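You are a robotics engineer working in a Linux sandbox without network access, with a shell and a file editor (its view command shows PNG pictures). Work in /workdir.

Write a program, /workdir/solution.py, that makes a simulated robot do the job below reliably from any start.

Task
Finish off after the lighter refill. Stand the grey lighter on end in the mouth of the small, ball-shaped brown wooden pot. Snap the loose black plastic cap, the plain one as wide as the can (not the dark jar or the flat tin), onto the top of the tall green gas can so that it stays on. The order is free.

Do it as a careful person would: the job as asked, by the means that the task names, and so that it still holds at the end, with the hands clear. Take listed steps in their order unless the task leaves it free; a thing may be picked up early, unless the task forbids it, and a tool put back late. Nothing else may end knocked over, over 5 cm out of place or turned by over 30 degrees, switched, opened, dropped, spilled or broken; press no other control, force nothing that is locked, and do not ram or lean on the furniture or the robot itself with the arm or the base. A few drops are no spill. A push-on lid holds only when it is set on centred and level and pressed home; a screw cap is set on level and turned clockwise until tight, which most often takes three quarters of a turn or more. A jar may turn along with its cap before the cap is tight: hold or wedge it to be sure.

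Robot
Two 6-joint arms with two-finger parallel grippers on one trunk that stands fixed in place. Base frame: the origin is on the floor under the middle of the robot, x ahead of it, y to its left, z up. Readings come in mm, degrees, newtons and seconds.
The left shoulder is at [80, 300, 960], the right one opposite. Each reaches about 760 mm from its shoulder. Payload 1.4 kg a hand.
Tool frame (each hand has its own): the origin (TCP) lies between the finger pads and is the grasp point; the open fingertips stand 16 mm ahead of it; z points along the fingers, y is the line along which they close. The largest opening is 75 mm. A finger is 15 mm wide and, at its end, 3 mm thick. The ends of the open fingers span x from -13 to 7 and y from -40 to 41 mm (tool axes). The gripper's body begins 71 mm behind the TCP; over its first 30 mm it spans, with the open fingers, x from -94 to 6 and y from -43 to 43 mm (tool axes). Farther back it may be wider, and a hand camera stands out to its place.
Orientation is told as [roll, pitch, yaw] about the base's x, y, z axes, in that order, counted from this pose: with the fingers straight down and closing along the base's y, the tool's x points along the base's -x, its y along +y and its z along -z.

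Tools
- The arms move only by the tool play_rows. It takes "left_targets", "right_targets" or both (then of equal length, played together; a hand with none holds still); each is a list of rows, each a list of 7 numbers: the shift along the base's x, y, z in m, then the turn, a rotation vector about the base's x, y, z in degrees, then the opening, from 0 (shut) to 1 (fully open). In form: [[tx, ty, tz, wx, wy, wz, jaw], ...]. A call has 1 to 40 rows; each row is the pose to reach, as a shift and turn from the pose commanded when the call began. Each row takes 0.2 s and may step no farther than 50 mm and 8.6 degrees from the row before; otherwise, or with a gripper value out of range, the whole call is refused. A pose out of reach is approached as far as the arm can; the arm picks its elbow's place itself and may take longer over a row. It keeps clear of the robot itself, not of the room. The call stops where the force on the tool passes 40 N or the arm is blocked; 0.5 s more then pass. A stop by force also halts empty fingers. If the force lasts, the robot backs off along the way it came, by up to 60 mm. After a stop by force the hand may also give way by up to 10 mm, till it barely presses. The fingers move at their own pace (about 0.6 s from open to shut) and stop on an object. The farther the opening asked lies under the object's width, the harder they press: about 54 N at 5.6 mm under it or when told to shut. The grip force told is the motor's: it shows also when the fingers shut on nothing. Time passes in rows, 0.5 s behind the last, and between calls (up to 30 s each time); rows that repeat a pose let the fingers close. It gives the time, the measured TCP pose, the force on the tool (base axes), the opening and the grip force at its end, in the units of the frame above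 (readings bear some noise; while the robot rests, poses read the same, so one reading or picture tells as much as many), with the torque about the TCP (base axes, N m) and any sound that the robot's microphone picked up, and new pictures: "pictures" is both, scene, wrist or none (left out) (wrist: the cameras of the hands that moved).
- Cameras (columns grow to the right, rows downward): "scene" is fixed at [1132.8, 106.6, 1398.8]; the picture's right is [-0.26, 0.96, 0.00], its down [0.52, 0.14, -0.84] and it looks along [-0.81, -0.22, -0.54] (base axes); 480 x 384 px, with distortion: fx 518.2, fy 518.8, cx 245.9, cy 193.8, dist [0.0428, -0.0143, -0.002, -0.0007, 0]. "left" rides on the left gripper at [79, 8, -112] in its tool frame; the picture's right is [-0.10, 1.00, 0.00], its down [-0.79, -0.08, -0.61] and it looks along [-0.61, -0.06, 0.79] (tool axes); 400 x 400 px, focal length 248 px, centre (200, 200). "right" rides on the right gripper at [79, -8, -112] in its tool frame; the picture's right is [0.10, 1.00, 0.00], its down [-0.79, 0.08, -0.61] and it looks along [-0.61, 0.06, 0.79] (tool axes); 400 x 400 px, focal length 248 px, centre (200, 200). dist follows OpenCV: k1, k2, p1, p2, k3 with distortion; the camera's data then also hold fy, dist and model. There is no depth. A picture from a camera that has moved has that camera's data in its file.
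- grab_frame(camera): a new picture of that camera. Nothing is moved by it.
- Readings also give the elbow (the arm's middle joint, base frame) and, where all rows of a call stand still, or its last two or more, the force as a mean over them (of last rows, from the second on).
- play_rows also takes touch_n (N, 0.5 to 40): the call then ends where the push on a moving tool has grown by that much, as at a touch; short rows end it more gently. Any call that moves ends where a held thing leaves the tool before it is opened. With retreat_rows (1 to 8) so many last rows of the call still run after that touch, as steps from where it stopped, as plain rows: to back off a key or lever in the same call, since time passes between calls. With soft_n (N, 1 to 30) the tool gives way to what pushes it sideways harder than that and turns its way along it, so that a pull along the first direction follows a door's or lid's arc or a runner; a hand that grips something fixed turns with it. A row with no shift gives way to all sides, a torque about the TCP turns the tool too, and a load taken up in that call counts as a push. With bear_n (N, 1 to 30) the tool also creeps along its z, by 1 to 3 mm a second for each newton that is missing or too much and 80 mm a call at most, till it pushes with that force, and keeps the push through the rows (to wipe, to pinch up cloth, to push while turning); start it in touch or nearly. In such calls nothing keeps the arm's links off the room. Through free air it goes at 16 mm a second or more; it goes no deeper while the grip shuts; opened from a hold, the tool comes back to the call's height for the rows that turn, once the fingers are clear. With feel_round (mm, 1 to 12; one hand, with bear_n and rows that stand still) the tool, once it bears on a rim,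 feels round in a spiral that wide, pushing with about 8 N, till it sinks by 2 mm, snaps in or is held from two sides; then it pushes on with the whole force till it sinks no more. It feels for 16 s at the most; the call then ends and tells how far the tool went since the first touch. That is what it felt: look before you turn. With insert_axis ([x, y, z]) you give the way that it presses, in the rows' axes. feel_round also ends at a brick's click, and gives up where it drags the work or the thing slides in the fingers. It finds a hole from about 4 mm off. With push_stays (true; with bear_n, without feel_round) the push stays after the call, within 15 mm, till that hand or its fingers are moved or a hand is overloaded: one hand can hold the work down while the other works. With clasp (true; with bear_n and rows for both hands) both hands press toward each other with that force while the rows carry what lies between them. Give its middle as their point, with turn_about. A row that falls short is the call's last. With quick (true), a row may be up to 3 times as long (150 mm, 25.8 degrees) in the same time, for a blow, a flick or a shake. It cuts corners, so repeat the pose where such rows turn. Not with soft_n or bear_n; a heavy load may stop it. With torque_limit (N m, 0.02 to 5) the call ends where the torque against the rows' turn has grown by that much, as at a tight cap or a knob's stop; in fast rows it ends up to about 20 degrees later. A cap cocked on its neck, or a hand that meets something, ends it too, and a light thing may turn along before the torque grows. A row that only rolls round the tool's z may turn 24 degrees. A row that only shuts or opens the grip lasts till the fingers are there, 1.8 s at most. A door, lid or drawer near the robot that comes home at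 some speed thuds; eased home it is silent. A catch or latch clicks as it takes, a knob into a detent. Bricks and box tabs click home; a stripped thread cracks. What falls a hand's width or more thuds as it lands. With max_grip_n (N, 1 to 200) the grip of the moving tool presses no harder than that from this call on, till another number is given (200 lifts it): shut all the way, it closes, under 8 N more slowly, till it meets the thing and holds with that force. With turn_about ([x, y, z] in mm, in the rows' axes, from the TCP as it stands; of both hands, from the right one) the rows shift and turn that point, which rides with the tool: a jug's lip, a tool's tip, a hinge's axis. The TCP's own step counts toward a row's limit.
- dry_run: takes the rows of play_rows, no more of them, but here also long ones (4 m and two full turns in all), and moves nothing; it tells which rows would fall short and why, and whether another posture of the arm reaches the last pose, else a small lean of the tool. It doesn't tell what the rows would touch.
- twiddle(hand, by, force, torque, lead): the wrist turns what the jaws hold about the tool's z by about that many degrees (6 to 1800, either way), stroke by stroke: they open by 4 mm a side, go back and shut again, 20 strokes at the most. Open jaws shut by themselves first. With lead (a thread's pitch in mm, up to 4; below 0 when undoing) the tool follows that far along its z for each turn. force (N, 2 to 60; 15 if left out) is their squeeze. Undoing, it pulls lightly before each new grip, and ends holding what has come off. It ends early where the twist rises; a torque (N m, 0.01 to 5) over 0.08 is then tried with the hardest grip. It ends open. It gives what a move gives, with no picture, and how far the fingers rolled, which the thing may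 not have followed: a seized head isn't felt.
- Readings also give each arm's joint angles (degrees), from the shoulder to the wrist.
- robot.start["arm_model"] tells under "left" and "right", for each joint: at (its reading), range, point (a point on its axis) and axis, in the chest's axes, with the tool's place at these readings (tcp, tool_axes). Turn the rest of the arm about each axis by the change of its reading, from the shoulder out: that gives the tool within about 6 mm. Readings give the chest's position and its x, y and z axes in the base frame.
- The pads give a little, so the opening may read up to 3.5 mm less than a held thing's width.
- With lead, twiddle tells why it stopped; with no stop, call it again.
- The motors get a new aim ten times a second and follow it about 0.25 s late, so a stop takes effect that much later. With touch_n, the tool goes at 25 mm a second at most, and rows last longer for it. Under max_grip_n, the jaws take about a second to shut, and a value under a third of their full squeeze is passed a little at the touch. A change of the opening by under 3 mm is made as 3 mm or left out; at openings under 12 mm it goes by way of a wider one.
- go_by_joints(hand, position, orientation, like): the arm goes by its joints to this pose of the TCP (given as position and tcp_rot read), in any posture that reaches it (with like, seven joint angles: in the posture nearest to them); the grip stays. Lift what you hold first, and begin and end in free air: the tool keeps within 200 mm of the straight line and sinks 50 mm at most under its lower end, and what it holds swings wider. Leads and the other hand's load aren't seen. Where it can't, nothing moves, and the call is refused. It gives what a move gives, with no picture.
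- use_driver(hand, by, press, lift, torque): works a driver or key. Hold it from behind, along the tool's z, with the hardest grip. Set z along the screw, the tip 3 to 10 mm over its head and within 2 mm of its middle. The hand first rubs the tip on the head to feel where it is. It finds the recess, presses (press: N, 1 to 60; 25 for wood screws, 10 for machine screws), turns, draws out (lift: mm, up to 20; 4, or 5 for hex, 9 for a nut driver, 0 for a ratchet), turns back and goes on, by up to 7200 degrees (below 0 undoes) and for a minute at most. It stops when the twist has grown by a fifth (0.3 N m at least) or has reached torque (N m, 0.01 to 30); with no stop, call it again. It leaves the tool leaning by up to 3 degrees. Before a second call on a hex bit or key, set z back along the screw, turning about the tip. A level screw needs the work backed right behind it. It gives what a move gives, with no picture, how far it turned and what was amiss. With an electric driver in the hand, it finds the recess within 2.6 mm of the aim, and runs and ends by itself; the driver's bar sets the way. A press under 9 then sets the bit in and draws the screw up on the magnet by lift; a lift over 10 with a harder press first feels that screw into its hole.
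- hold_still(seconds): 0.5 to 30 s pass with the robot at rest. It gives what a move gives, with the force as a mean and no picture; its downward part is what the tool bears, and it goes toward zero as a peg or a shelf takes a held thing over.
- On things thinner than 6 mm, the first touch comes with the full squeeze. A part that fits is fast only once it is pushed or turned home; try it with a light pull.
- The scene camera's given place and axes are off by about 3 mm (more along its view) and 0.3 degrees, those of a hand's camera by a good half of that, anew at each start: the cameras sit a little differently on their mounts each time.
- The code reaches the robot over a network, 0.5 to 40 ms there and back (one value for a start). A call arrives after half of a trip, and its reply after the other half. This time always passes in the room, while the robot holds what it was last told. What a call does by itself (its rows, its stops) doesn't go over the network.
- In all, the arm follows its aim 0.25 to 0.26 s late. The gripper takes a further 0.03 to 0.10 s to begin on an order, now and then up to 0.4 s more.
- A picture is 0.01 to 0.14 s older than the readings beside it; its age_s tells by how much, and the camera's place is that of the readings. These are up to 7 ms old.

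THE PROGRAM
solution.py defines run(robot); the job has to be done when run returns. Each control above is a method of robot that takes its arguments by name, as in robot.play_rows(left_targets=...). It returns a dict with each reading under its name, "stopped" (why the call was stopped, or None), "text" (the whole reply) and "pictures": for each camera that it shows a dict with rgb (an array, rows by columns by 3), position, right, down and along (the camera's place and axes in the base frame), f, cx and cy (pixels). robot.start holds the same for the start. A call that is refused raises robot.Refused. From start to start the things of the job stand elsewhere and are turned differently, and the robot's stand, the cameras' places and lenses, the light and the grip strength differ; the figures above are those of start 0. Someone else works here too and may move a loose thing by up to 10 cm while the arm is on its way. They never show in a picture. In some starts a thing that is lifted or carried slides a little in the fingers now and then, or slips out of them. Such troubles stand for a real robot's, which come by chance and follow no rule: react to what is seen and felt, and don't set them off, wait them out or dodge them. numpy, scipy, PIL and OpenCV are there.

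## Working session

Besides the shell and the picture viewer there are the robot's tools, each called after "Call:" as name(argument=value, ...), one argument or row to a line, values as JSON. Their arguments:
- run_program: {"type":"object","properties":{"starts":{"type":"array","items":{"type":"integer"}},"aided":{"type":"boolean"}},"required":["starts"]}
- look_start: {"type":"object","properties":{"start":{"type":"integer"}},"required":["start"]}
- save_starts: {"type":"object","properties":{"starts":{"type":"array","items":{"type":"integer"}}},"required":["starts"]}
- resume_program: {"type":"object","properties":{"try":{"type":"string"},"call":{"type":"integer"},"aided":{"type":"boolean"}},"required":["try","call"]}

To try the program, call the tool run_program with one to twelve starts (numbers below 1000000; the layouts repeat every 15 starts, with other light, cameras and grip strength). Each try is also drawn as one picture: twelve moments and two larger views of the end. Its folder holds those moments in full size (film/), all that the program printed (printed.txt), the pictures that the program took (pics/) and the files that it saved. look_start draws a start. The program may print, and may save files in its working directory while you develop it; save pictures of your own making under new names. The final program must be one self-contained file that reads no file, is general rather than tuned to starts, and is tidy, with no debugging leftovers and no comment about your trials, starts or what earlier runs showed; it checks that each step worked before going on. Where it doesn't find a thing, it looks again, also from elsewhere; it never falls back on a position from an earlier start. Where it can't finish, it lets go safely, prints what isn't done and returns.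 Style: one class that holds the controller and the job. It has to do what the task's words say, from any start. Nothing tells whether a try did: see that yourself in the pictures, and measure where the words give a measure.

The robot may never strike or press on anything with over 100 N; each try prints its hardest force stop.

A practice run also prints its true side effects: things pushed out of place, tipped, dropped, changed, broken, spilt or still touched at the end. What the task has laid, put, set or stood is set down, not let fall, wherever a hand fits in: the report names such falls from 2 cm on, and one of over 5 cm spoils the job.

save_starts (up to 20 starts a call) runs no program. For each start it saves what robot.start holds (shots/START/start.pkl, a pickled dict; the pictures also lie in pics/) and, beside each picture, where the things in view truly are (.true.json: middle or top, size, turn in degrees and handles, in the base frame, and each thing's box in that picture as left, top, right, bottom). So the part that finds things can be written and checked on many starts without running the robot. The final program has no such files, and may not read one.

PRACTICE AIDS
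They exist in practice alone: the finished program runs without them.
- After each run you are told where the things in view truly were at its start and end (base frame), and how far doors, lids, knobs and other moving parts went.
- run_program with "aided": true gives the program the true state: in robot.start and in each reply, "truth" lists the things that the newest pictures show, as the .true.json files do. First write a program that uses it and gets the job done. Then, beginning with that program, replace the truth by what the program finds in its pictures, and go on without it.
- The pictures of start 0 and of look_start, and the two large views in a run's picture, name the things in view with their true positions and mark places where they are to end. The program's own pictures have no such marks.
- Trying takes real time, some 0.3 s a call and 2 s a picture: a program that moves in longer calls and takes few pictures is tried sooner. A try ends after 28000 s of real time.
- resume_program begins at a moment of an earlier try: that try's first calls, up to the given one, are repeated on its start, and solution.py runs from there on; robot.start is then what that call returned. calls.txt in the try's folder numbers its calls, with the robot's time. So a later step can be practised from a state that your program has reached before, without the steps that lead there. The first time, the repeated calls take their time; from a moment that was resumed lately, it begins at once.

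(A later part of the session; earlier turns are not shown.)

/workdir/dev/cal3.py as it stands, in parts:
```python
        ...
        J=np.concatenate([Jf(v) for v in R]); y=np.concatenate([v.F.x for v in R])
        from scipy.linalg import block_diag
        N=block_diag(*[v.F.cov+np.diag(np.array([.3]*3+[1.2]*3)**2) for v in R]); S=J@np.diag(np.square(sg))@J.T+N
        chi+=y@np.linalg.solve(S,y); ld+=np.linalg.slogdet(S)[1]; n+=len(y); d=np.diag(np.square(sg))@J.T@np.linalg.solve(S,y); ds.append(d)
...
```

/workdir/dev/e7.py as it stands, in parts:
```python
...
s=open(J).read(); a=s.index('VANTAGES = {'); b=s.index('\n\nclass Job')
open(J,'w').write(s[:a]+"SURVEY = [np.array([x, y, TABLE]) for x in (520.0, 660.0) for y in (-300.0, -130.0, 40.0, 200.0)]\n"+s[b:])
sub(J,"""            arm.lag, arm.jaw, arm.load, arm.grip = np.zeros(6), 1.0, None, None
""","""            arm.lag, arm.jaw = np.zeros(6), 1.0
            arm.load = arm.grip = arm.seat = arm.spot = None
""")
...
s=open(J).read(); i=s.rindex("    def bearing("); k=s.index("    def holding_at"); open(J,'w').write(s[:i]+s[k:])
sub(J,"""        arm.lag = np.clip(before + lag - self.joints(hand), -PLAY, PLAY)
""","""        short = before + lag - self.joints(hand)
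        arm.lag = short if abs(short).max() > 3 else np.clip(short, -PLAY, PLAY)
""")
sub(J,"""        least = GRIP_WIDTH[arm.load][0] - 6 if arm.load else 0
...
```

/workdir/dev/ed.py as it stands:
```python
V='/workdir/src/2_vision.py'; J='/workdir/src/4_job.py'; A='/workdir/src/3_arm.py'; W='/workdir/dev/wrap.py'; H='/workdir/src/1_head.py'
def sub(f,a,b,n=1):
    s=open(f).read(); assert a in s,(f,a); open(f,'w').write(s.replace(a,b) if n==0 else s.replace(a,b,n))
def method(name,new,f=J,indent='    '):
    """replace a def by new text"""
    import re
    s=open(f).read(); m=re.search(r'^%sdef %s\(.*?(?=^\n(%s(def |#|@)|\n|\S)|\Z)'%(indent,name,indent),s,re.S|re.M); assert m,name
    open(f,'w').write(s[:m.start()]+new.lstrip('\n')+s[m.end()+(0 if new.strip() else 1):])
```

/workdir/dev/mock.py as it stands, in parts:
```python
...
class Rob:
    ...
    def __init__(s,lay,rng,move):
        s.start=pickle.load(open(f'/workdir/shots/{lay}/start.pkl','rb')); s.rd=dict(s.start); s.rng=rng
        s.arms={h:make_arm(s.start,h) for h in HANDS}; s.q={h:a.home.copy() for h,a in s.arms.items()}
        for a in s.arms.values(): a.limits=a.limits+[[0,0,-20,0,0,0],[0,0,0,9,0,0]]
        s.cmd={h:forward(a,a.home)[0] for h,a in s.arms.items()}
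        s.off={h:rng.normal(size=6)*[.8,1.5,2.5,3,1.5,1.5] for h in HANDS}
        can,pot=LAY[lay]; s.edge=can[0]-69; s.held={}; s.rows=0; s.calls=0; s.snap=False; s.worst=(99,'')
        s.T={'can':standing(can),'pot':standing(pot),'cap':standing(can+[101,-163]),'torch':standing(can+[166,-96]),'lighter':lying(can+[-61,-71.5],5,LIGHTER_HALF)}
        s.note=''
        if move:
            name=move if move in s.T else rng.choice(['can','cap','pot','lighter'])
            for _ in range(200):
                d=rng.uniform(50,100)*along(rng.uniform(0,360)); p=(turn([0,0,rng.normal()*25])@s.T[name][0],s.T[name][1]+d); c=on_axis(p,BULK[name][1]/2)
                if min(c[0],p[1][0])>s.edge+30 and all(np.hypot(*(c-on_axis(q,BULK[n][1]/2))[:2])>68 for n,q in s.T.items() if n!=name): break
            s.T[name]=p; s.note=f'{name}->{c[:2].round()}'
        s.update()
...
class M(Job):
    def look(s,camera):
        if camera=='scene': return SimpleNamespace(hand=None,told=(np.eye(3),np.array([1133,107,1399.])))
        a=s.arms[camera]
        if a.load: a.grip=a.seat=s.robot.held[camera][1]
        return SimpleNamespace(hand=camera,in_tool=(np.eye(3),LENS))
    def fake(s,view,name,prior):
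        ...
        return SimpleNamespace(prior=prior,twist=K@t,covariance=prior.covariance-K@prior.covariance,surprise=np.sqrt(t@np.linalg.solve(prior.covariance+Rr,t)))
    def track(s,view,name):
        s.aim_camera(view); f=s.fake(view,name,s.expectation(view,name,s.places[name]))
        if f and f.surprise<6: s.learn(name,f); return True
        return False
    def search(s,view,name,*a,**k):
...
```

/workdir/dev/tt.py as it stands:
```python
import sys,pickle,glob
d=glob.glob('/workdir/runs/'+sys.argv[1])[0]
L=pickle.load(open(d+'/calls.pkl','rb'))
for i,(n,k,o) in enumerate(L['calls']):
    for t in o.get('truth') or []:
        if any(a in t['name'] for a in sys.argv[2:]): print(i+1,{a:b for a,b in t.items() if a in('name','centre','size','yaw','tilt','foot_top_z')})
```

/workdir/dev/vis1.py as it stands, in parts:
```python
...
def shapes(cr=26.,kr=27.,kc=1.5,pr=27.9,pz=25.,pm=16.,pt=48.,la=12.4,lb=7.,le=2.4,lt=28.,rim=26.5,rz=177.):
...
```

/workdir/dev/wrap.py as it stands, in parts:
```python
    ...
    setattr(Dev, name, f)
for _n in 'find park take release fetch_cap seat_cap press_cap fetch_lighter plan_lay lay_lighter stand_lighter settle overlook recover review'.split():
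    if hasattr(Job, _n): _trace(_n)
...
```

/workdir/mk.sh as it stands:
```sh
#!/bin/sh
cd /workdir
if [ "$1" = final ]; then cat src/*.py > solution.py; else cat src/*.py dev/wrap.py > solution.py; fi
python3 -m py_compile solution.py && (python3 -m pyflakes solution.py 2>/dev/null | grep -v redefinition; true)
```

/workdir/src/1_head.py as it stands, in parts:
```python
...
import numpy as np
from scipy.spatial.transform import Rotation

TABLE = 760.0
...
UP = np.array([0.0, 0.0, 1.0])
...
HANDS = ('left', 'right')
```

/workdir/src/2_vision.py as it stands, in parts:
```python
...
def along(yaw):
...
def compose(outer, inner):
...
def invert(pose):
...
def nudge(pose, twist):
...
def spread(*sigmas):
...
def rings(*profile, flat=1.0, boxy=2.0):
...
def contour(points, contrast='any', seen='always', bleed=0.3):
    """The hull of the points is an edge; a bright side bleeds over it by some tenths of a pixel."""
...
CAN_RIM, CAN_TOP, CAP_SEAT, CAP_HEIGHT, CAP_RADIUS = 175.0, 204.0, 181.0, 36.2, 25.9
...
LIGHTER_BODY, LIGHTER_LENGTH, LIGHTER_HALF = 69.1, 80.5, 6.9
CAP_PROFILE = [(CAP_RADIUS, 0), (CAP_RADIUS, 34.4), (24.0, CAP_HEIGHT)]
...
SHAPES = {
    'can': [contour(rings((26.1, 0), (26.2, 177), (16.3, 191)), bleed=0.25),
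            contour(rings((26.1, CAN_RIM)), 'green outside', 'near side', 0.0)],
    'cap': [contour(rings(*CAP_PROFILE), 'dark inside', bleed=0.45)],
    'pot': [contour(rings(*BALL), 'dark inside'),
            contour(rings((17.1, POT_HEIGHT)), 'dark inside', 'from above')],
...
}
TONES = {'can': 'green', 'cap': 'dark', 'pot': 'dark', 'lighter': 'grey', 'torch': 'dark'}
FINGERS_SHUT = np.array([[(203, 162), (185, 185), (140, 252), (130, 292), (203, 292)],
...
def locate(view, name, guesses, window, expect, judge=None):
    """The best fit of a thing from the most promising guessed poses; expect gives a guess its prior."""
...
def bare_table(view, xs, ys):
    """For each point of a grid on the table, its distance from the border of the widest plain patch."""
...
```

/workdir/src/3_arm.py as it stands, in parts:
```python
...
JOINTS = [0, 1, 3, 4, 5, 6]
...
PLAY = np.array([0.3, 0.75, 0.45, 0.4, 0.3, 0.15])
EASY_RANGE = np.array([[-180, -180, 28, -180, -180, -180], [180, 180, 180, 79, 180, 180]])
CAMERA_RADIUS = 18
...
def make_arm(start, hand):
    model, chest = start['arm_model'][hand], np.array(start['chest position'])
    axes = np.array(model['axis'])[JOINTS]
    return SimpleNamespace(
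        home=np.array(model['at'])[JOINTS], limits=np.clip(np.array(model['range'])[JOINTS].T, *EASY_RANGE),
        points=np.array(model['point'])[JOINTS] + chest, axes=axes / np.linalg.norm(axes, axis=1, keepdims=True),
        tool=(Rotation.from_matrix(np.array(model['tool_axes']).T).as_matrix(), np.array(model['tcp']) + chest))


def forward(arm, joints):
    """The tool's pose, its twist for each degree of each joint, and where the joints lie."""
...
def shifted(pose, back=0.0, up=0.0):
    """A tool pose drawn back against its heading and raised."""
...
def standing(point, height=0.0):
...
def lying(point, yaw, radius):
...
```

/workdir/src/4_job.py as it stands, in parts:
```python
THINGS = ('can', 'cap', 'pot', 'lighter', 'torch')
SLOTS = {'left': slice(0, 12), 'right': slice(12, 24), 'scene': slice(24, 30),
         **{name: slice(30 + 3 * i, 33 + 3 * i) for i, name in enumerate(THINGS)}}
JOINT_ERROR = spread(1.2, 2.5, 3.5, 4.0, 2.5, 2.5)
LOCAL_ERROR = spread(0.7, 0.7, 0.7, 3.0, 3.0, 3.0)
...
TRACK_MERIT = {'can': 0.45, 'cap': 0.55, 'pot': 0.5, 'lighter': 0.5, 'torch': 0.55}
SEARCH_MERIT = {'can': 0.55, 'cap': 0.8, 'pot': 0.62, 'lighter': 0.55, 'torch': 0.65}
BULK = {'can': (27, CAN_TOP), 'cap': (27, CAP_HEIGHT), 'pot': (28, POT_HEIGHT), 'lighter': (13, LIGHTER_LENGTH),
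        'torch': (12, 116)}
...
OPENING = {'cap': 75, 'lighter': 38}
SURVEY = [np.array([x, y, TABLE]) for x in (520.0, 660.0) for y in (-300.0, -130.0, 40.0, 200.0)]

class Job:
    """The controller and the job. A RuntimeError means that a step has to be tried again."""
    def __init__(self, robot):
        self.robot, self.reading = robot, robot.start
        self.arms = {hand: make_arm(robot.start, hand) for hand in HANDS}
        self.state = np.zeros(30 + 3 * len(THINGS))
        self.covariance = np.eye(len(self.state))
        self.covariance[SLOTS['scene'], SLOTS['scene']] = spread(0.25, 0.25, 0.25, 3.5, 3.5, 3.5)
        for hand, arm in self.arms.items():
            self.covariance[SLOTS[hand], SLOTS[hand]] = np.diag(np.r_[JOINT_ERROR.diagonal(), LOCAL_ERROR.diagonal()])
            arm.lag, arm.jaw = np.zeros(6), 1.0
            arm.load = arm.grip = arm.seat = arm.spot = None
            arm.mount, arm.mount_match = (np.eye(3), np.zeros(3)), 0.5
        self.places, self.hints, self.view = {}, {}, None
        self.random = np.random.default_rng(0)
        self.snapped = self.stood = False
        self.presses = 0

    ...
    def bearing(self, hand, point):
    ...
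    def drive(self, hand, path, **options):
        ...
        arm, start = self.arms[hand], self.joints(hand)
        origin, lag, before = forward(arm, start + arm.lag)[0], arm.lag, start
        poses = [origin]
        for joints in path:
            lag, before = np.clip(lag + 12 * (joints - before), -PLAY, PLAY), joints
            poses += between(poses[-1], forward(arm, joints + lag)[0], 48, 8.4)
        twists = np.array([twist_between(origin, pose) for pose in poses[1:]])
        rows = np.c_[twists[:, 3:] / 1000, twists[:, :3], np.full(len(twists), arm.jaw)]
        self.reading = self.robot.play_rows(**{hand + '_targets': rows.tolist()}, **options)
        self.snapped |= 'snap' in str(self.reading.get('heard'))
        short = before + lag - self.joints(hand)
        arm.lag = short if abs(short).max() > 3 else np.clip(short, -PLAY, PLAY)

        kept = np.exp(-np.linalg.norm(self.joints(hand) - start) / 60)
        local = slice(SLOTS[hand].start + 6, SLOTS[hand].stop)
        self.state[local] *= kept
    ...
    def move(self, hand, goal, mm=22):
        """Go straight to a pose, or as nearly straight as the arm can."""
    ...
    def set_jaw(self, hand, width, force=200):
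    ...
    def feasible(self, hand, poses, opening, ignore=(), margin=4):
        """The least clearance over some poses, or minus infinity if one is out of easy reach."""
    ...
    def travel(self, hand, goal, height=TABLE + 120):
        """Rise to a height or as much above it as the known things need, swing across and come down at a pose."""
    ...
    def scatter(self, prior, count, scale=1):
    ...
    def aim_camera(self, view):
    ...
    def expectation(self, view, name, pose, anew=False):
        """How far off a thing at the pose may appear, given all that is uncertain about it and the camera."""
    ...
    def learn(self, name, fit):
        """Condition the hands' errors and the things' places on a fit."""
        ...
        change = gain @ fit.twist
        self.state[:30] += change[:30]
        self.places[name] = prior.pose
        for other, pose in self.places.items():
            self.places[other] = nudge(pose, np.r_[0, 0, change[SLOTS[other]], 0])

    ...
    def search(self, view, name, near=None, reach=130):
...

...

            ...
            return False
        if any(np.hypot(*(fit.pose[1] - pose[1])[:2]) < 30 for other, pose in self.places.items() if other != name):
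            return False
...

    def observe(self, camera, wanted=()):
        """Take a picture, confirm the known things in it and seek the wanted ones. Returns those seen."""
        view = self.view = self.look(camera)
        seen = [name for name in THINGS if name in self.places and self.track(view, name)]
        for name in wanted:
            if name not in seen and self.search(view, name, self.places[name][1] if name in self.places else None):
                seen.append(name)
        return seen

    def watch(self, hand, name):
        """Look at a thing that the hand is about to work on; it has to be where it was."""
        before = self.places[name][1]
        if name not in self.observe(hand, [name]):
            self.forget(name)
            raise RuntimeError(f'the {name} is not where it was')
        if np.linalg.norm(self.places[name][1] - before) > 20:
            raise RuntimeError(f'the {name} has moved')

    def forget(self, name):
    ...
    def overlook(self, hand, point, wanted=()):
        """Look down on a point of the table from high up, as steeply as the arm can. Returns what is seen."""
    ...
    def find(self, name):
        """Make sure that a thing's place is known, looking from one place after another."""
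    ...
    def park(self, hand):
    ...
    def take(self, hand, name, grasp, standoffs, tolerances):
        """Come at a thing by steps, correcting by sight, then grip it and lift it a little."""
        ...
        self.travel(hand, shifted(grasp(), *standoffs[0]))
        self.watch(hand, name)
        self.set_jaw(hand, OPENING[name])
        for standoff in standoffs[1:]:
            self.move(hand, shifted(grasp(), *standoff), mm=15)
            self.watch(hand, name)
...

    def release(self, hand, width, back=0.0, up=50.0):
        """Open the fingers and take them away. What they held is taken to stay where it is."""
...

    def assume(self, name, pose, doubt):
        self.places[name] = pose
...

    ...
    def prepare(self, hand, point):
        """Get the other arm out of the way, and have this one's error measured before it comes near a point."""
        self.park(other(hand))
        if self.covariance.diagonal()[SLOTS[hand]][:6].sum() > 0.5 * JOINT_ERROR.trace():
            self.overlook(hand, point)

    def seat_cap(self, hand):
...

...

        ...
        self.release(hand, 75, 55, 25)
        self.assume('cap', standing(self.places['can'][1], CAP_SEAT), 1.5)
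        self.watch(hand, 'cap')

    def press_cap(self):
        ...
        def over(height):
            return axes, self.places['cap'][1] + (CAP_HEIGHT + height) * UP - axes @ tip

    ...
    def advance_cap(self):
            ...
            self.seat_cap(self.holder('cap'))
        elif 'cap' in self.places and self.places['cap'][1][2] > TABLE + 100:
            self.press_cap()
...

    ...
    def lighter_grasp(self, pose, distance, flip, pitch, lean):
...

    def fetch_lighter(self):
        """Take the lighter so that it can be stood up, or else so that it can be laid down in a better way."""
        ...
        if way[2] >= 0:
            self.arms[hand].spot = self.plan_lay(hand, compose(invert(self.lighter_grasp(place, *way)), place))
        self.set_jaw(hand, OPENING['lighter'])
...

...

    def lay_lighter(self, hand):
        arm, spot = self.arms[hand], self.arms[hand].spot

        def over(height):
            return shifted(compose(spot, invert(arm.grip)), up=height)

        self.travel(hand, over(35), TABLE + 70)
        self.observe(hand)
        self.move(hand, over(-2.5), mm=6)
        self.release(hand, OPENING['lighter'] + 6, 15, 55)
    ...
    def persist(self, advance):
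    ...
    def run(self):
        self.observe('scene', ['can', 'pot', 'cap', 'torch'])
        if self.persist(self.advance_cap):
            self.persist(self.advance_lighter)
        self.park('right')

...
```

```bash
cd /workdir/dev && cat > e8.py <<'E'
from ed import *
sub(A,"EASY_RANGE = np.array([[-180, -180, 28, -180, -180, -180], [180, 180, 180, 79, 180, 180]])","EASY_RANGE = np.array([[-180, -180, 27, -81, -180, -117], [180, 180, 180, 81, 180, 117]])")
sub(A,"home=np.array(model['at'])[JOINTS], limits=np.clip(np.array(model['range'])[JOINTS].T, *EASY_RANGE),","home=np.array(model['at'])[JOINTS], range=ranges, limits=np.clip(ranges, *EASY_RANGE),")
sub(A,"    axes = np.array(model['axis'])[JOINTS]\n","    axes, ranges = np.array(model['axis'])[JOINTS], np.array(model['range'])[JOINTS].T\n")
sub(J,"JOINT_ERROR = spread(1.2, 2.5, 3.5, 4.0, 2.5, 2.5)","JOINT_ERROR, TCP_ERROR = spread(1.5, 4.5, 5.5, 5.5, 3.0, 2.5), 9.0")
sub(J,"""            self.covariance[SLOTS[hand], SLOTS[hand]] = np.diag(np.r_[JOINT_ERROR.diagonal(), LOCAL_ERROR.diagonal()])
            arm.lag, arm.jaw = np.zeros(6), 1.0
""","""            levers = forward(arm, arm.home)[1][3:] / TCP_ERROR
            joint_error = np.linalg.inv(np.linalg.inv(JOINT_ERROR) + levers.T @ levers)
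            self.covariance[SLOTS[hand], SLOTS[hand]] = block_diag(joint_error, LOCAL_ERROR)
            arm.lag, arm.jaw, arm.sighted = np.zeros(6), 1.0, False
""")
sub(H,"from scipy.spatial","from scipy.linalg import block_diag\nfrom scipy.spatial")
sub(J,"        self.snapped = self.stood = False\n","        self.capped = self.snapped = self.stood = False\n        self.spots = []\n")
sub(J,"arm.load = arm.grip = arm.seat = arm.spot = None","arm.load = arm.grip = arm.seat = arm.origin = None")
sub(J,"""        self.state[:30] += change[:30]
""","""        self.state[:30] += change[:30]
        for hand, arm in self.arms.items():
            arm.limits = np.clip(arm.range, *(EASY_RANGE - self.state[SLOTS[hand]][:6]))
""")
sub(J,"""        for other, pose in self.places.items():
            self.places[other] = nudge(pose, np.r_[0, 0, change[SLOTS[other]], 0])""","""        for thing, pose in self.places.items():
            self.places[thing] = nudge(pose, np.r_[0, 0, change[SLOTS[thing]], 0])""")
sub(J,"for other, pose in self.places.items() if other != name)","for thing, pose in self.places.items() if thing != name)")
method('track','''
    def match(self, view, name):
        """The best fit of a thing around its known place."""
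        self.aim_camera(view)
        prior = self.expectation(view, name, self.places[name])
        doubt = np.sqrt(prior.covariance.diagonal()[3:].max())
        return locate(view, name, self.scatter(prior, 24 if doubt > 8 else 3), 2.5 * doubt + 4, lambda pose: prior)

    def track(self, view, name):
        """Confirm a thing at its known place."""
        fit = self.match(view, name)
        if fit.merit > TRACK_MERIT[name] and fit.surprise < 5:
            self.learn(name, fit)
            return True
        return False
''')
method('observe','''
    def observe(self, camera, wanted=()):
        """Take a picture, confirm the known things in it and seek the wanted ones. Returns those seen."""
        view = self.view = self.look(camera)
        if self.capped:
            view.shapes['can'] = CAPPED_CAN
        known = [name for name in THINGS if name in self.places]
        if view.hand and not self.arms[camera].sighted:
            known.sort(key=lambda name: -self.match(view, name).merit)
        seen = [name for name in known if self.track(view, name)]
        for name in THINGS:
            near = self.places[name][1] if name in self.places else None
            if name in wanted and name not in seen and self.search(view, name, near):
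                seen.append(name)
        if view.hand and seen:
            self.arms[camera].sighted = True
        return seen
''')
sub(J,"if self.covariance.diagonal()[SLOTS[hand]][:6].sum() > 0.5 * JOINT_ERROR.trace():","if not self.arms[hand].sighted:")
sub(V,"TONES = {","""CAPPED_CAN = [contour(rings((26.1, 0), *((r, CAP_SEAT + z) for r, z in CAP_PROFILE)), bleed=0.3), SHAPES['can'][1]]
TONES = {""")
sub(J,"BULK = {'can': (27, CAN_TOP),","BULK = {'can': (27, CAP_SEAT + CAP_HEIGHT),")
sub(J,"""        self.assume('cap', standing(self.places['can'][1], CAP_SEAT), 1.5)
        self.watch(hand, 'cap')
""","""        self.capped = True
        self.check_cap(hand)

    def check_cap(self, camera):
        """See that the cap sits on the can, level and centred."""
        self.watch(camera, 'can')
        self.assume('cap', standing(self.places['can'][1], CAP_SEAT), 1.0)
        self.capped = self.track(self.view, 'cap')
        self.forget('cap')
        if not self.capped:
            self.snapped = False
            raise RuntimeError('the cap is not on the can')
""")
sub(J,"return axes, self.places['cap'][1] + (CAP_HEIGHT + height) * UP - axes @ tip","return axes, self.places['can'][1] + (CAP_SEAT + CAP_HEIGHT + height) * UP - axes @ tip")
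sub(J,"        self.watch(hand, 'cap')\n        self.set_jaw(hand, 0)","        self.check_cap(hand)\n        self.set_jaw(hand, 0)")
sub(J,"        self.watch(hand, 'cap')\n        self.park(hand)","        self.check_cap(hand)\n        self.park(hand)")
sub(J,"elif 'cap' in self.places and self.places['cap'][1][2] > TABLE + 100:","elif self.capped:")
method('fetch_lighter','''
    def lighter_ways(self, hand, place, ways, margin=2.5):
        """Those ways to take the lighter that are free and in reach, the best first."""
        rated = []
        for way in ways:
            grasp = self.lighter_grasp(place, *way)
            room = self.feasible(hand, [grasp, shifted(grasp, up=50)], OPENING['lighter'], ('lighter',), margin)
            if room > 3:
                rated.append((min(room, 12) - 0.5 * abs(way[3]) + 0.02 * abs(way[2]), way))
        return [way for _, way in sorted(rated, reverse=True)]

    def plan_lighter(self):
        """A hand and a way to take the lighter for standing it up, or else for laying it down better."""
        for way in self.lighter_ways('right', self.places['lighter'], STANDING_WAYS):
            return 'right', way
        self.seek_spots()
        place = self.places['lighter']
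        for hand in HANDS[::-1]:
            for way in self.lighter_ways(hand, place, CARRYING_WAYS):
                if self.choose_spot(hand, compose(invert(self.lighter_grasp(place, *way)), place), 4):
                    return hand, way
        raise RuntimeError('the lighter is out of reach')

    def fetch_lighter(self):
        self.find('lighter')
        hand, way = self.plan_lighter()
        self.prepare(hand, self.places['lighter'][1])
        self.take(hand, 'lighter', lambda: self.lighter_grasp(self.places['lighter'], *way),
                  [(25 * (way[2] > 20), 65), (0, 25), (0, 4)], (4, 2, 1))
''')
method('plan_lay','''
    def seek_spots(self):
        """Find bare places where the lighter can lie across the right arm's reach and be taken for standing it up."""
        self.overlook('right', np.array([520.0, -270.0, TABLE]), ['pot'])
        self.aim_camera(self.view)
        xs, ys = np.arange(400.0, 620, 2), np.arange(-480.0, -40, 2)
        bare, options = bare_table(self.view, xs, ys), []
        for i, j, swing in itertools.product(range(10, 80, 5), range(20, len(ys) - 20, 10), (86, 93, 79, -86, -93)):
            middle = np.array([xs[i], ys[j], TABLE])
            yaw = self.bearing('right', middle) + swing
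            ends = np.round([i, j] + np.outer([-17, 0, 17], along(yaw)[:2])).astype(int)
            border = bare[tuple(ends.T)].min()
            if border > 20:
                cost = 0.4 * xs[i] + 0.03 * abs(ys[j] + 260) - min(border, 42) + 0.5 * abs(abs(swing) - 86) + 5 * (swing < 0)
                options.append((cost, lying(middle - 40 * along(yaw), yaw, LIGHTER_HALF)))
        options.sort(key=lambda option: option[0])
        good = (spot for _, spot in options if self.feasible('right', [
            shifted(self.lighter_grasp(spot, *STANDING_WAYS[0]), up=up) for up in (0, 50)], 45, ('lighter',), 3) > 15)
        self.spots = list(itertools.islice(good, 40))

    def choose_spot(self, hand, grip, margin):
        """The best bare place at which this grip can lay the lighter down, or None."""
        for spot in self.spots:
            poses = [shifted(compose(spot, invert(grip)), up=up) for up in (0, 35)]
            if self.feasible(hand, poses, 45, ('lighter',), margin) > 8:
                return spot
        return None
''')
method('lay_lighter','''
    def lay_lighter(self, hand):
        grip = self.arms[hand].grip
        spot = self.choose_spot(hand, grip, 4) or self.choose_spot(hand, grip, 2)
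        if not spot:
            raise RuntimeError('there is no room to turn the lighter')
        self.set_down(hand, spot)
        self.watch(hand, 'lighter')
''')
sub(J,"    def assume(self","""    def set_down(self, hand, spot):
        arm, name = self.arms[hand], self.arms[hand].load

        def over(height):
            return shifted(compose(spot, invert(arm.grip)), up=height)

        self.travel(hand, over(35), TABLE + 70)
        self.observe(hand)
        self.move(hand, over(-2.5), mm=6)
        self.release(hand, min(OPENING[name] + 6, 75), 15, 55)
        self.assume(name, spot, 5)

    def assume(self""")
sub(J,"SURVEY =","""STANDING_WAYS = [(52, 0, pitch, lean) for lean in (0, 5, -5) for pitch in (-22, -24, -20)]
CARRYING_WAYS = list(itertools.product([41], (0, 180), (52, 48, 42, 30, 15, 0), (0, 5, -5, 9, -9)))
SURVEY =""")
sub(J,"        self.watch(hand, name)\n        self.set_jaw(hand, OPENING[name])\n","        self.set_jaw(hand, OPENING[name])\n        self.watch(hand, name)\n")
sub(J,"""        if self.persist(self.advance_cap):
            self.persist(self.advance_lighter)
        self.park('right')""","""        if self.persist(self.advance_lighter):
            self.persist(self.advance_cap)
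        for hand in HANDS:
            self.park(hand)""")
sub(W,"fetch_lighter plan_lay","fetch_lighter seek_spots set_down check_cap")
sub(W,"'find park take","'find take")
sub('/workdir/dev/mock.py',"    def track(s,view,name):","    def match(s,view,name): return SimpleNamespace(merit=0)\n    def track(s,view,name):")
sub('/workdir/dev/mock.py',"return SimpleNamespace(hand=camera,","return SimpleNamespace(shapes={},hand=camera,")
sub('/workdir/dev/mock.py',"return SimpleNamespace(hand=None,","return SimpleNamespace(shapes={},hand=None,")
sub('/workdir/dev/mock.py',"a.limits=a.limits+[[0,0,-20,0,0,0],[0,0,0,9,0,0]]","a.limits=a.range")
sub('/workdir/dev/mock.py',"s.off={h:rng.normal(size=6)*[.8,1.5,2.5,3,1.5,1.5] for h in HANDS}","C=Job(s).covariance; s.off={h:rng.multivariate_normal(np.zeros(6),C[:6,:6]*.8) for h in HANDS}")
E
python3 e8.py && OMP_NUM_THREADS=1 timeout 550 python3 mock.py 45 1
```

```text
  File "/workdir/dev/e8.py", line 65
    ""","""        self.capped = True
        ^^^^^^^^^^^^^^^^^^^^^^^^^^^^^
SyntaxError: invalid syntax. Perhaps you forgot a comma?
```

```bash
cd /workdir/dev && python3 - <<'E'
s=open('e8.py').read()
s=s.replace('''""","""        self.capped = True''',"""\"\"\",'''        self.capped = True""").replace('''not on the can')
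""")''',"""not on the can')
''')""")
open('e8.py','w').write(s)
E
python3 e8.py && OMP_NUM_THREADS=1 timeout 550 python3 mock.py 45 1
```

```text
42 ok  can [499. 113.] pot [ 710. -154.] rows 406 calls 48 cpu 4 (2, 'can') []
```

```bash
cd /workdir && ./mk.sh && echo built
```

```text
built
```

Call:
run_program(
  starts=[4],
  aided=true,
)

```text
start 4: the program ran to its end; ended at 147 s after 91 calls; force stops 0; side effects: none; picture: runs/018_start4/film.png
truly, at the start (base frame, mm): pocket lighter middle [478.0, 45.0, 768.0], turned -85.0 degrees; small wooden pot middle [501.0, -195.0, 784.0], turned -97.0 degrees; butane can middle [499.0, 113.0, 857.0], turned -75.0 degrees; square file middle [433.0, 267.0, 763.0], turned -65.0 degrees; mechanical pencil middle [499.0, 219.0, 764.0], turned -48.0 degrees; steel micro spatula middle [465.0, 155.0, 762.0], turned 6.0 degrees; stubby screwdriver middle [562.0, 221.0, 770.0], turned 14.0 degrees; ballpoint pen middle [566.0, 215.0, 765.0], turned -94.0 degrees; clipper lever middle [604.0, 291.0, 767.0], turned to -0.0 degrees (shut 0.0, open 360.0); nail clipper middle [605.0, 293.0, 765.0], turned -109.0 degrees; brass spacer middle [618.0, 331.0, 764.0], turned 16.0 degrees; thick filling nozzle middle [450.0, 78.0, 767.0], turned 0.0 degrees; chewing gum pack middle [617.0, 234.0, 764.0], turned -39.0 degrees; splitter lead middle [580.0, 142.0, 764.0]; splitter lead middle [588.0, 138.0, 764.0]; splitter socket middle [552.0, 97.0, 765.0], turned 82.0 degrees
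truly, at the end (base frame, mm): pocket lighter middle [500.0, -195.0, 804.0], turned -72.0 degrees; small wooden pot middle [501.0, -195.0, 784.0], turned -97.0 degrees; butane can middle [499.0, 113.0, 857.0], turned -75.0 degrees; can cap middle [499.0, 113.0, 959.0], turned 10.0 degrees; mechanical pencil middle [499.0, 219.0, 764.0], turned -48.0 degrees; stubby screwdriver middle [562.0, 221.0, 770.0], turned 14.0 degrees; ballpoint pen middle [566.0, 215.0, 765.0], turned -94.0 degrees; clipper lever middle [604.0, 291.0, 767.0], turned to -0.0 degrees (shut 0.0, open 360.0); nail clipper middle [605.0, 293.0, 765.0], turned -109.0 degrees; brass spacer middle [618.0, 331.0, 764.0], turned 16.0 degrees; chewing gum pack middle [617.0, 234.0, 764.0], turned -39.0 degrees; smoked box lid middle [682.0, 311.0, 863.0], turned to -0.0 degrees (shut 0.0, open 110.0); splitter lead middle [580.0, 142.0, 764.0]; splitter lead middle [588.0, 138.0, 764.0]; splitter socket middle [552.0, 97.0, 765.0], turned 82.0 degrees; thin gold ring middle [583.0, 118.0, 762.0], turned 19.0 degrees
truly, parts that move: clipper lever turns from 0 (shut) to 360 (open) degrees: -0 at the start, -0 to -0 on the way, -0 at the end; valve stem slides from 0 (shut) to 2 (open) mm: -0 at the start, -0 to -0 on the way, -0 at the end; gas lever slides from 0 (shut) to 3 (open) mm: -0 at the start, -0 to -0 on the way, -0 at the end; torch button slides from 0 (shut) to 2 (open) mm: -0 at the start, -0 to -0 on the way, -0 at the end; task lamp button slides from 0 (shut) to 3 (open) mm: -0 at the start, -0 to -0 on the way, -0 at the end; smoked box lid turns from 0 (shut) to 110 (open) degrees: -0 at the start, -0 to -0 on the way, -0 at the end
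t 146.9 calls 91 pics 39 cpu 22
```

```bash
cd /workdir && sed -n '/fetch_lighter/,/fetch_cap/p' runs/018_start4/log.txt | sed 's/play_rows //; s/ F \[[^]]*\]//' | cut -c1-200; python3 dev/tt.py 018_start4 nozzle | tail -1; python3 dev/sh.py 018_start4 6 0.8 2-58
```

```text
== fetch_lighter []
== find ['lighter']
== overlook ['right']
#2 t=5.7 right n=21  [398.0, -12.2, 992.9] [0.4, -17.2, 40.1] w 75.1   | miss [-2.9, -0.1, -1.8]
   [3 right] track cap ok merit 0.99 m 0.99 sh 1.00 sur 0.5 tw [9.2, -1.0, 5.7] at [596.2, -48.1, 778.5]
   [3 right] track can ok merit 0.84 m 0.84 sh 1.00 sur 1.6 tw [1.4, -1.1, -3.5] at [498.8, 118.1, 869.0] err [-0.2, 5.1] true [499.0, 113.0, 857.0] tilt 0
   [3 right] search lighter ok merit 0.85 m 0.85 sh 1.00 sur 0.5 tw [-6.8, -9.4, 1.0] at [478.0, 49.1, 767.3] hd 5.1 err [-0.0, 4.1] true [478.0, 45.0, 768.0] tilt 90 5.0
== seek_spots []
== overlook ['right']
#4 t=12.8 right n=18  [433.9, -277.1, 998.5] [-1.7, -11.6, 4.6] w 75.1   | miss [-1.3, -0.1, 0.3]
   [5 right] track cap ok merit 0.99 m 0.99 sh 1.00 sur 1.1 tw [-2.1, -6.6, -2.8] at [598.1, -45.8, 778.5]
   [5 right] track pot ok merit 0.91 m 0.91 sh 1.00 sur 1.0 tw [2.1, -0.4, -3.3] at [498.3, -190.8, 785.0] err [-2.7, 4.2] true [501.0, -195.0, 784.0] tilt 0
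== take ['right', 'lighter']
#6 t=19.3 right n=23  [447.3, 45.2, 842.2] [-2.6, -52.3, 6.7] w 75.1   | miss [-1.0, -1.1, -0.4]
#7 t=20.6 right n=3 {'max_grip_n': 200} [447.4, 45.1, 841.0] [-2.5, -52.4, 6.7] w 38.1   | miss [0.4, 0.4, -0.6]
   [8 right] track lighter ok merit 0.92 m 0.92 sh 1.00 sur 0.7 tw [-0.1, 0.7, 0.3] at [476.4, 47.2, 767.3] hd 5.3 err [-1.6, 2.2] true [478.0, 45.0, 768.0] tilt 90 5.0
#9 t=22.2 right n=3  [471.8, 46.7, 806.1] [-0.7, -53.0, 4.9] w 38.1   | miss [0.3, -2.7, -0.4]
   [10 right] track lighter ok merit 0.92 m 0.92 sh 1.00 sur 1.2 tw [1.2, -0.1, 0.8] at [476.6, 47.2, 767.3] hd 5.2 err [-1.4, 2.2] true [478.0, 45.0, 768.0] tilt 90 5.0
#11 t=23.6 right n=2  [472.1, 47.0, 784.2] [-0.1, -53.0, 4.4] w 38.1   | miss [0.2, -0.3, -0.7]
   [12 right] track lighter ok merit 0.87 m 0.87 sh 0.89 sur 1.1 tw [0.4, 0.1, 0.5] at [476.7, 47.2, 767.3] hd 5.2 err [-1.3, 2.2] true [478.0, 45.0, 768.0] tilt 90 5.0
== settle ['right']
   [13 right] track lighter ok merit 0.89 m 0.89 sh 0.88 sur 1.1 tw [-0.0, 0.1, 0.1] at [476.8, 47.1, 767.3] hd 5.2 err [-1.2, 2.1] true [478.0, 45.0, 768.0] tilt 90 5.0
#14 t=25.3 right n=1  [474.0, 47.5, 781.2] [0.2, -52.8, 4.2] w 38.1   | miss [1.7, 0.1, -0.2]
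   [15 right] track lighter ok merit 0.87 m 0.87 sh 0.84 sur 1.0 tw [0.1, 0.2, 0.2] at [476.9, 47.0, 767.3] hd 5.2 err [-1.1, 2.0] true [478.0, 45.0, 768.0] tilt 90 5.0
#16 t=27.8 right n=3 {'max_grip_n': 20} [474.5, 48.1, 780.8] [0.0, -53.0, 4.5] w 23.8   | miss [0.4, 1.3, 0.5]
#17 t=28.9 right n=3  [475.8, 48.9, 809.9] [0.2, -52.9, 4.4] w 23.8   | miss [1.1, 0.7, -1.1]
   [18] grip lighter merit 0.81 steady 0.72 tw [0.3, -1.7, 0.5, -0.6, -0.6, 0.6]  foot [29.5, -0.4, -22.0] pitch 142.2 err [-0.7, 1.6, 0.6] true [479.0, 46.0, 796.0] tilt 90
== lay_lighter ['right']
== set_down ['right']
#19 t=36.4 right n=30  [434.5, -276.3, 879.1] [5.1, -18.6, 58.8] w 23.8   | miss [0.5, 0.4, 1.4]
#20 t=41.1 right n=21  [481.3, -385.5, 810.8] [0.2, -50.7, 76.0] w 23.8   | miss [1.1, 0.5, 0.2]
   [21] grip lighter merit 1.00 steady 0.87 tw [-0.3, -0.9, 1.0, -0.0, -1.4, -1.1]  foot [29.3, -1.1, -22.1] pitch 142.1 err [-2.9, 5.4, -1.1] true [485.0, -385.0, 805.0] tilt 90
   [21 right] track can NO merit 0.00 m 0.73 sh 0.44 sur 4.9 tw [33.6, -21.7, 17.6] at [497.1, 114.9, 869.0] err [-1.9, 1.9] true [499.0, 113.0, 857.0] tilt 0
#22 t=43.7 right n=7  [480.4, -387.7, 772.3] [-0.1, -50.7, 76.2] w 23.8   | miss [1.3, -1.9, 1.0]
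== release ['right']
#23 t=45.1 right n=3 {'max_grip_n': 200} [480.7, -387.4, 771.9] [-0.3, -50.6, 76.3] w 43.9   | miss [0.3, 0.7, -0.4]
#24 t=46.8 right n=6  [476.5, -399.8, 823.9] [0.0, -51.1, 76.1] w 43.9   | miss [-0.3, 1.3, -2.9]
   [25 right] track lighter ok merit 0.71 m 0.71 sh 1.00 sur 1.9 tw [1.7, -4.9, -5.8] at [481.4, -382.7, 767.3] hd 74.6 err [-3.6, 2.3] true [485.0, -385.0, 767.0] tilt 90 75.0
== fetch_lighter []
== find ['lighter']
== take ['right', 'lighter']
#26 t=51.9 right n=19  [489.1, -364.0, 844.8] [0.4, 22.8, 76.3] w 43.9   | miss [-0.3, 2.4, -1.1]
#27 t=53.0 right n=3 {'max_grip_n': 200} [488.1, -364.1, 842.7] [0.8, 23.0, 76.3] w 37.7   | miss [-0.6, -0.0, -1.7]
   [28 right] track lighter ok merit 0.94 m 0.94 sh 1.00 sur 1.3 tw [2.2, 0.0, 4.4] at [481.7, -382.8, 767.3] hd 75.1 err [-3.3, 2.2] true [485.0, -385.0, 767.0] tilt 90 75.0
#29 t=54.5 right n=3  [491.3, -363.4, 807.3] [-0.3, 24.2, 76.1] w 37.7   | miss [-0.5, 1.5, -1.5]
   [30 right] track lighter ok merit 0.89 m 0.89 sh 1.00 sur 0.9 tw [0.9, 1.1, 1.2] at [481.8, -382.5, 767.3] hd 75.2 err [-3.2, 2.5] true [485.0, -385.0, 767.0] tilt 90 75.0
#31 t=55.7 right n=2  [492.1, -363.6, 788.2] [-0.6, 25.0, 76.1] w 37.7   | miss [0.2, 1.1, -0.0]
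   [32 right] track lighter ok merit 0.94 m 0.94 sh 1.00 sur 0.6 tw [0.1, 0.6, 0.6] at [481.8, -382.4, 767.3] hd 75.2 err [-3.2, 2.6] true [485.0, -385.0, 767.0] tilt 90 75.0
== settle ['right']
   [33 right] track lighter ok merit 0.93 m 0.93 sh 1.00 sur 0.3 tw [0.1, 0.1, 0.2] at [481.8, -382.4, 767.3] hd 75.2 err [-3.2, 2.6] true [485.0, -385.0, 767.0] tilt 90 75.0
#34 t=57.0 right n=1  [490.3, -364.8, 783.0] [0.5, 25.4, 76.3] w 37.7   | miss [-1.6, -1.7, -1.3]
   [35 right] track lighter ok merit 0.94 m 0.94 sh 1.00 sur 1.1 tw [-0.5, -0.8, 0.6] at [481.8, -382.5, 767.3] hd 75.2 err [-3.2, 2.5] true [485.0, -385.0, 767.0] tilt 90 75.0
#36 t=58.0 right n=1  [491.6, -366.6, 784.4] [0.0, 25.9, 76.1] w 37.7   | miss [1.1, -0.2, 0.4]
   [37 right] track lighter ok merit 0.93 m 0.93 sh 0.99 sur 0.7 tw [-0.2, -0.5, 0.4] at [481.9, -382.5, 767.3] hd 75.2 err [-3.1, 2.5] true [485.0, -385.0, 767.0] tilt 90 75.0
#38 t=60.4 right n=3 {'max_grip_n': 20} [493.1, -366.7, 784.0] [-0.4, 26.0, 76.0] w 24.1   | miss [1.5, -0.4, -0.3]
#39 t=61.6 right n=3  [493.3, -366.8, 812.8] [-0.1, 26.1, 76.1] w 24.1   | miss [0.1, 0.0, -1.2]
   [40] grip lighter merit 0.89 steady 0.88 tw [-0.2, -1.6, -0.0, 0.2, -0.8, 1.1]  foot [48.2, -0.7, 34.9] pitch 65.2 err [-2.1, 2.2, 0.2] true [487.0, -386.0, 796.0] tilt 90
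== stand_lighter ['right']
== find ['pot']
#41 t=68.6 right n=30  [471.7, -231.7, 926.5] [-20.2, -50.5, 31.2] w 24.1   | miss [-0.0, 0.6, 1.8]
#42 t=71.1 right n=10  [438.5, -204.8, 880.4] [-0.9, -64.8, 14.6] w 24.1   | miss [-1.3, 3.0, -3.5]
   [43] grip lighter merit 0.90 steady 0.63 tw [0.3, -2.1, -0.2, 1.4, -0.2, 1.2] SLID foot [49.1, -0.2, 35.8] pitch 63.1 err [-6.7, 1.6, -3.4] true [449.0, -203.0, 862.0] tilt 179
   [43 right] track pot ok merit 0.97 m 0.97 sh 0.46 sur 0.6 tw [0.1, 0.3, -1.1] at [498.9, -191.9, 785.0] err [-2.1, 3.1] true [501.0, -195.0, 784.0] tilt 0
#44 t=73.3 right n=6  [491.6, -194.7, 874.4] [-0.6, -63.3, 13.4] w 24.1   | miss [-1.7, 0.6, -3.2]
== settle ['right']
   [45] grip lighter merit 0.86 steady 0.80 tw [0.2, -2.1, 0.4, 0.1, -0.1, 0.9]  foot [49.2, -0.3, 36.0] pitch 63.1 err [-3.4, 0.9, -0.6] true [501.0, -192.0, 856.0] tilt 177
   [45 right] track pot ok merit 0.88 m 0.88 sh 0.46 sur 0.8 tw [0.1, -0.1, -0.1] at [498.6, -191.9, 785.0] err [-2.4, 3.1] true [501.0, -195.0, 784.0] tilt 0
#46 t=74.4 right n=1  [493.6, -196.6, 875.4] [-1.1, -63.4, 13.3] w 24.1   | miss [1.0, 0.7, 0.4]
   [47] grip lighter merit 0.94 steady 0.93 tw [-0.4, -1.3, -0.1, -0.2, 0.3, 1.3]  foot [49.2, 0.1, 36.0] pitch 63.1 err [-4.2, 2.7, 1.1] true [503.0, -194.0, 856.0] tilt 177
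   [47 right] track pot ok merit 0.89 m 0.89 sh 0.46 sur 0.7 tw [-0.1, 0.0, 0.3] at [498.6, -192.1, 785.0] err [-2.4, 2.9] true [501.0, -195.0, 784.0] tilt 0
#48 t=76.3 right n=4  [492.1, -196.6, 836.5] [-0.9, -63.0, 13.6] w 24.1   | miss [-1.2, 0.7, -3.5]
== settle ['right']
   [49] grip lighter merit 0.36 steady 0.19 tw [-0.2, -0.3, 0.2, -8.5, 0.4, -4.5]  foot [49.2, 0.1, 36.0] pitch 63.1 err [-4.9, 2.4, 0.1] true [502.0, -194.0, 818.0] tilt 177
   [49 right] track pot ok merit 0.81 m 0.81 sh 0.85 sur 0.5 tw [-0.7, -0.2, 0.1] at [498.4, -192.1, 785.0] err [-2.6, 2.9] true [501.0, -195.0, 784.0] tilt 0
#50 t=77.8 right n=3  [492.3, -197.5, 823.2] [-0.8, -63.3, 13.5] w 24.1   | miss [-0.2, -0.4, -0.7]
   [51] grip lighter merit 0.14 steady 0.03 tw [1.6, -0.5, -3.2, -7.5, 1.7, -5.7]  foot [49.2, 0.1, 36.0] pitch 63.1 err [-3.9, 2.3, 0.7] true [502.0, -195.0, 805.0] tilt 177
   [51 right] track cap ok merit 0.69 m 0.69 sh 1.00 sur 0.4 tw [1.2, 0.4, -0.3] at [596.6, -48.4, 778.5] err [-3.4, 1.6] true [600.0, -50.0, 778.0] tilt 0
   [51 right] track pot ok merit 0.71 m 0.71 sh 0.80 sur 0.5 tw [0.3, 0.1, 0.4] at [498.5, -192.3, 785.0] err [-2.5, 2.7] true [501.0, -195.0, 784.0] tilt 0
== release ['right']
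#52 t=79.5 right n=3 {'max_grip_n': 200} [492.1, -197.4, 822.7] [-0.7, -63.5, 13.7] w 55.1   | miss [-0.3, 0.2, -0.5]
#53 t=81.5 right n=7  [430.2, -212.5, 843.6] [-0.8, -64.0, 14.0] w 55.1   | miss [1.2, 0.7, 0.6]
   [54 right] track cap ok merit 0.61 m 0.61 sh 1.00 sur 0.7 tw [-0.1, -0.9, -2.0] at [596.8, -48.7, 778.5] err [-3.2, 1.3] true [600.0, -50.0, 778.0] tilt 0
   [54 right] track pot ok merit 0.83 m 0.83 sh 1.00 sur 0.3 tw [0.1, -0.3, 0.0] at [498.7, -192.6, 785.0] err [-2.3, 2.4] true [501.0, -195.0, 784.0] tilt 0
== fetch_cap []
57 {'name': 'thick filling nozzle', 'centre': [450.0, 79.0, 767.0], 'size': [8.0, 8.0, 13.0], 'yaw': 0.0, 'tilt': 7, 'foot_top_z': [761.0, 774.0]}
```

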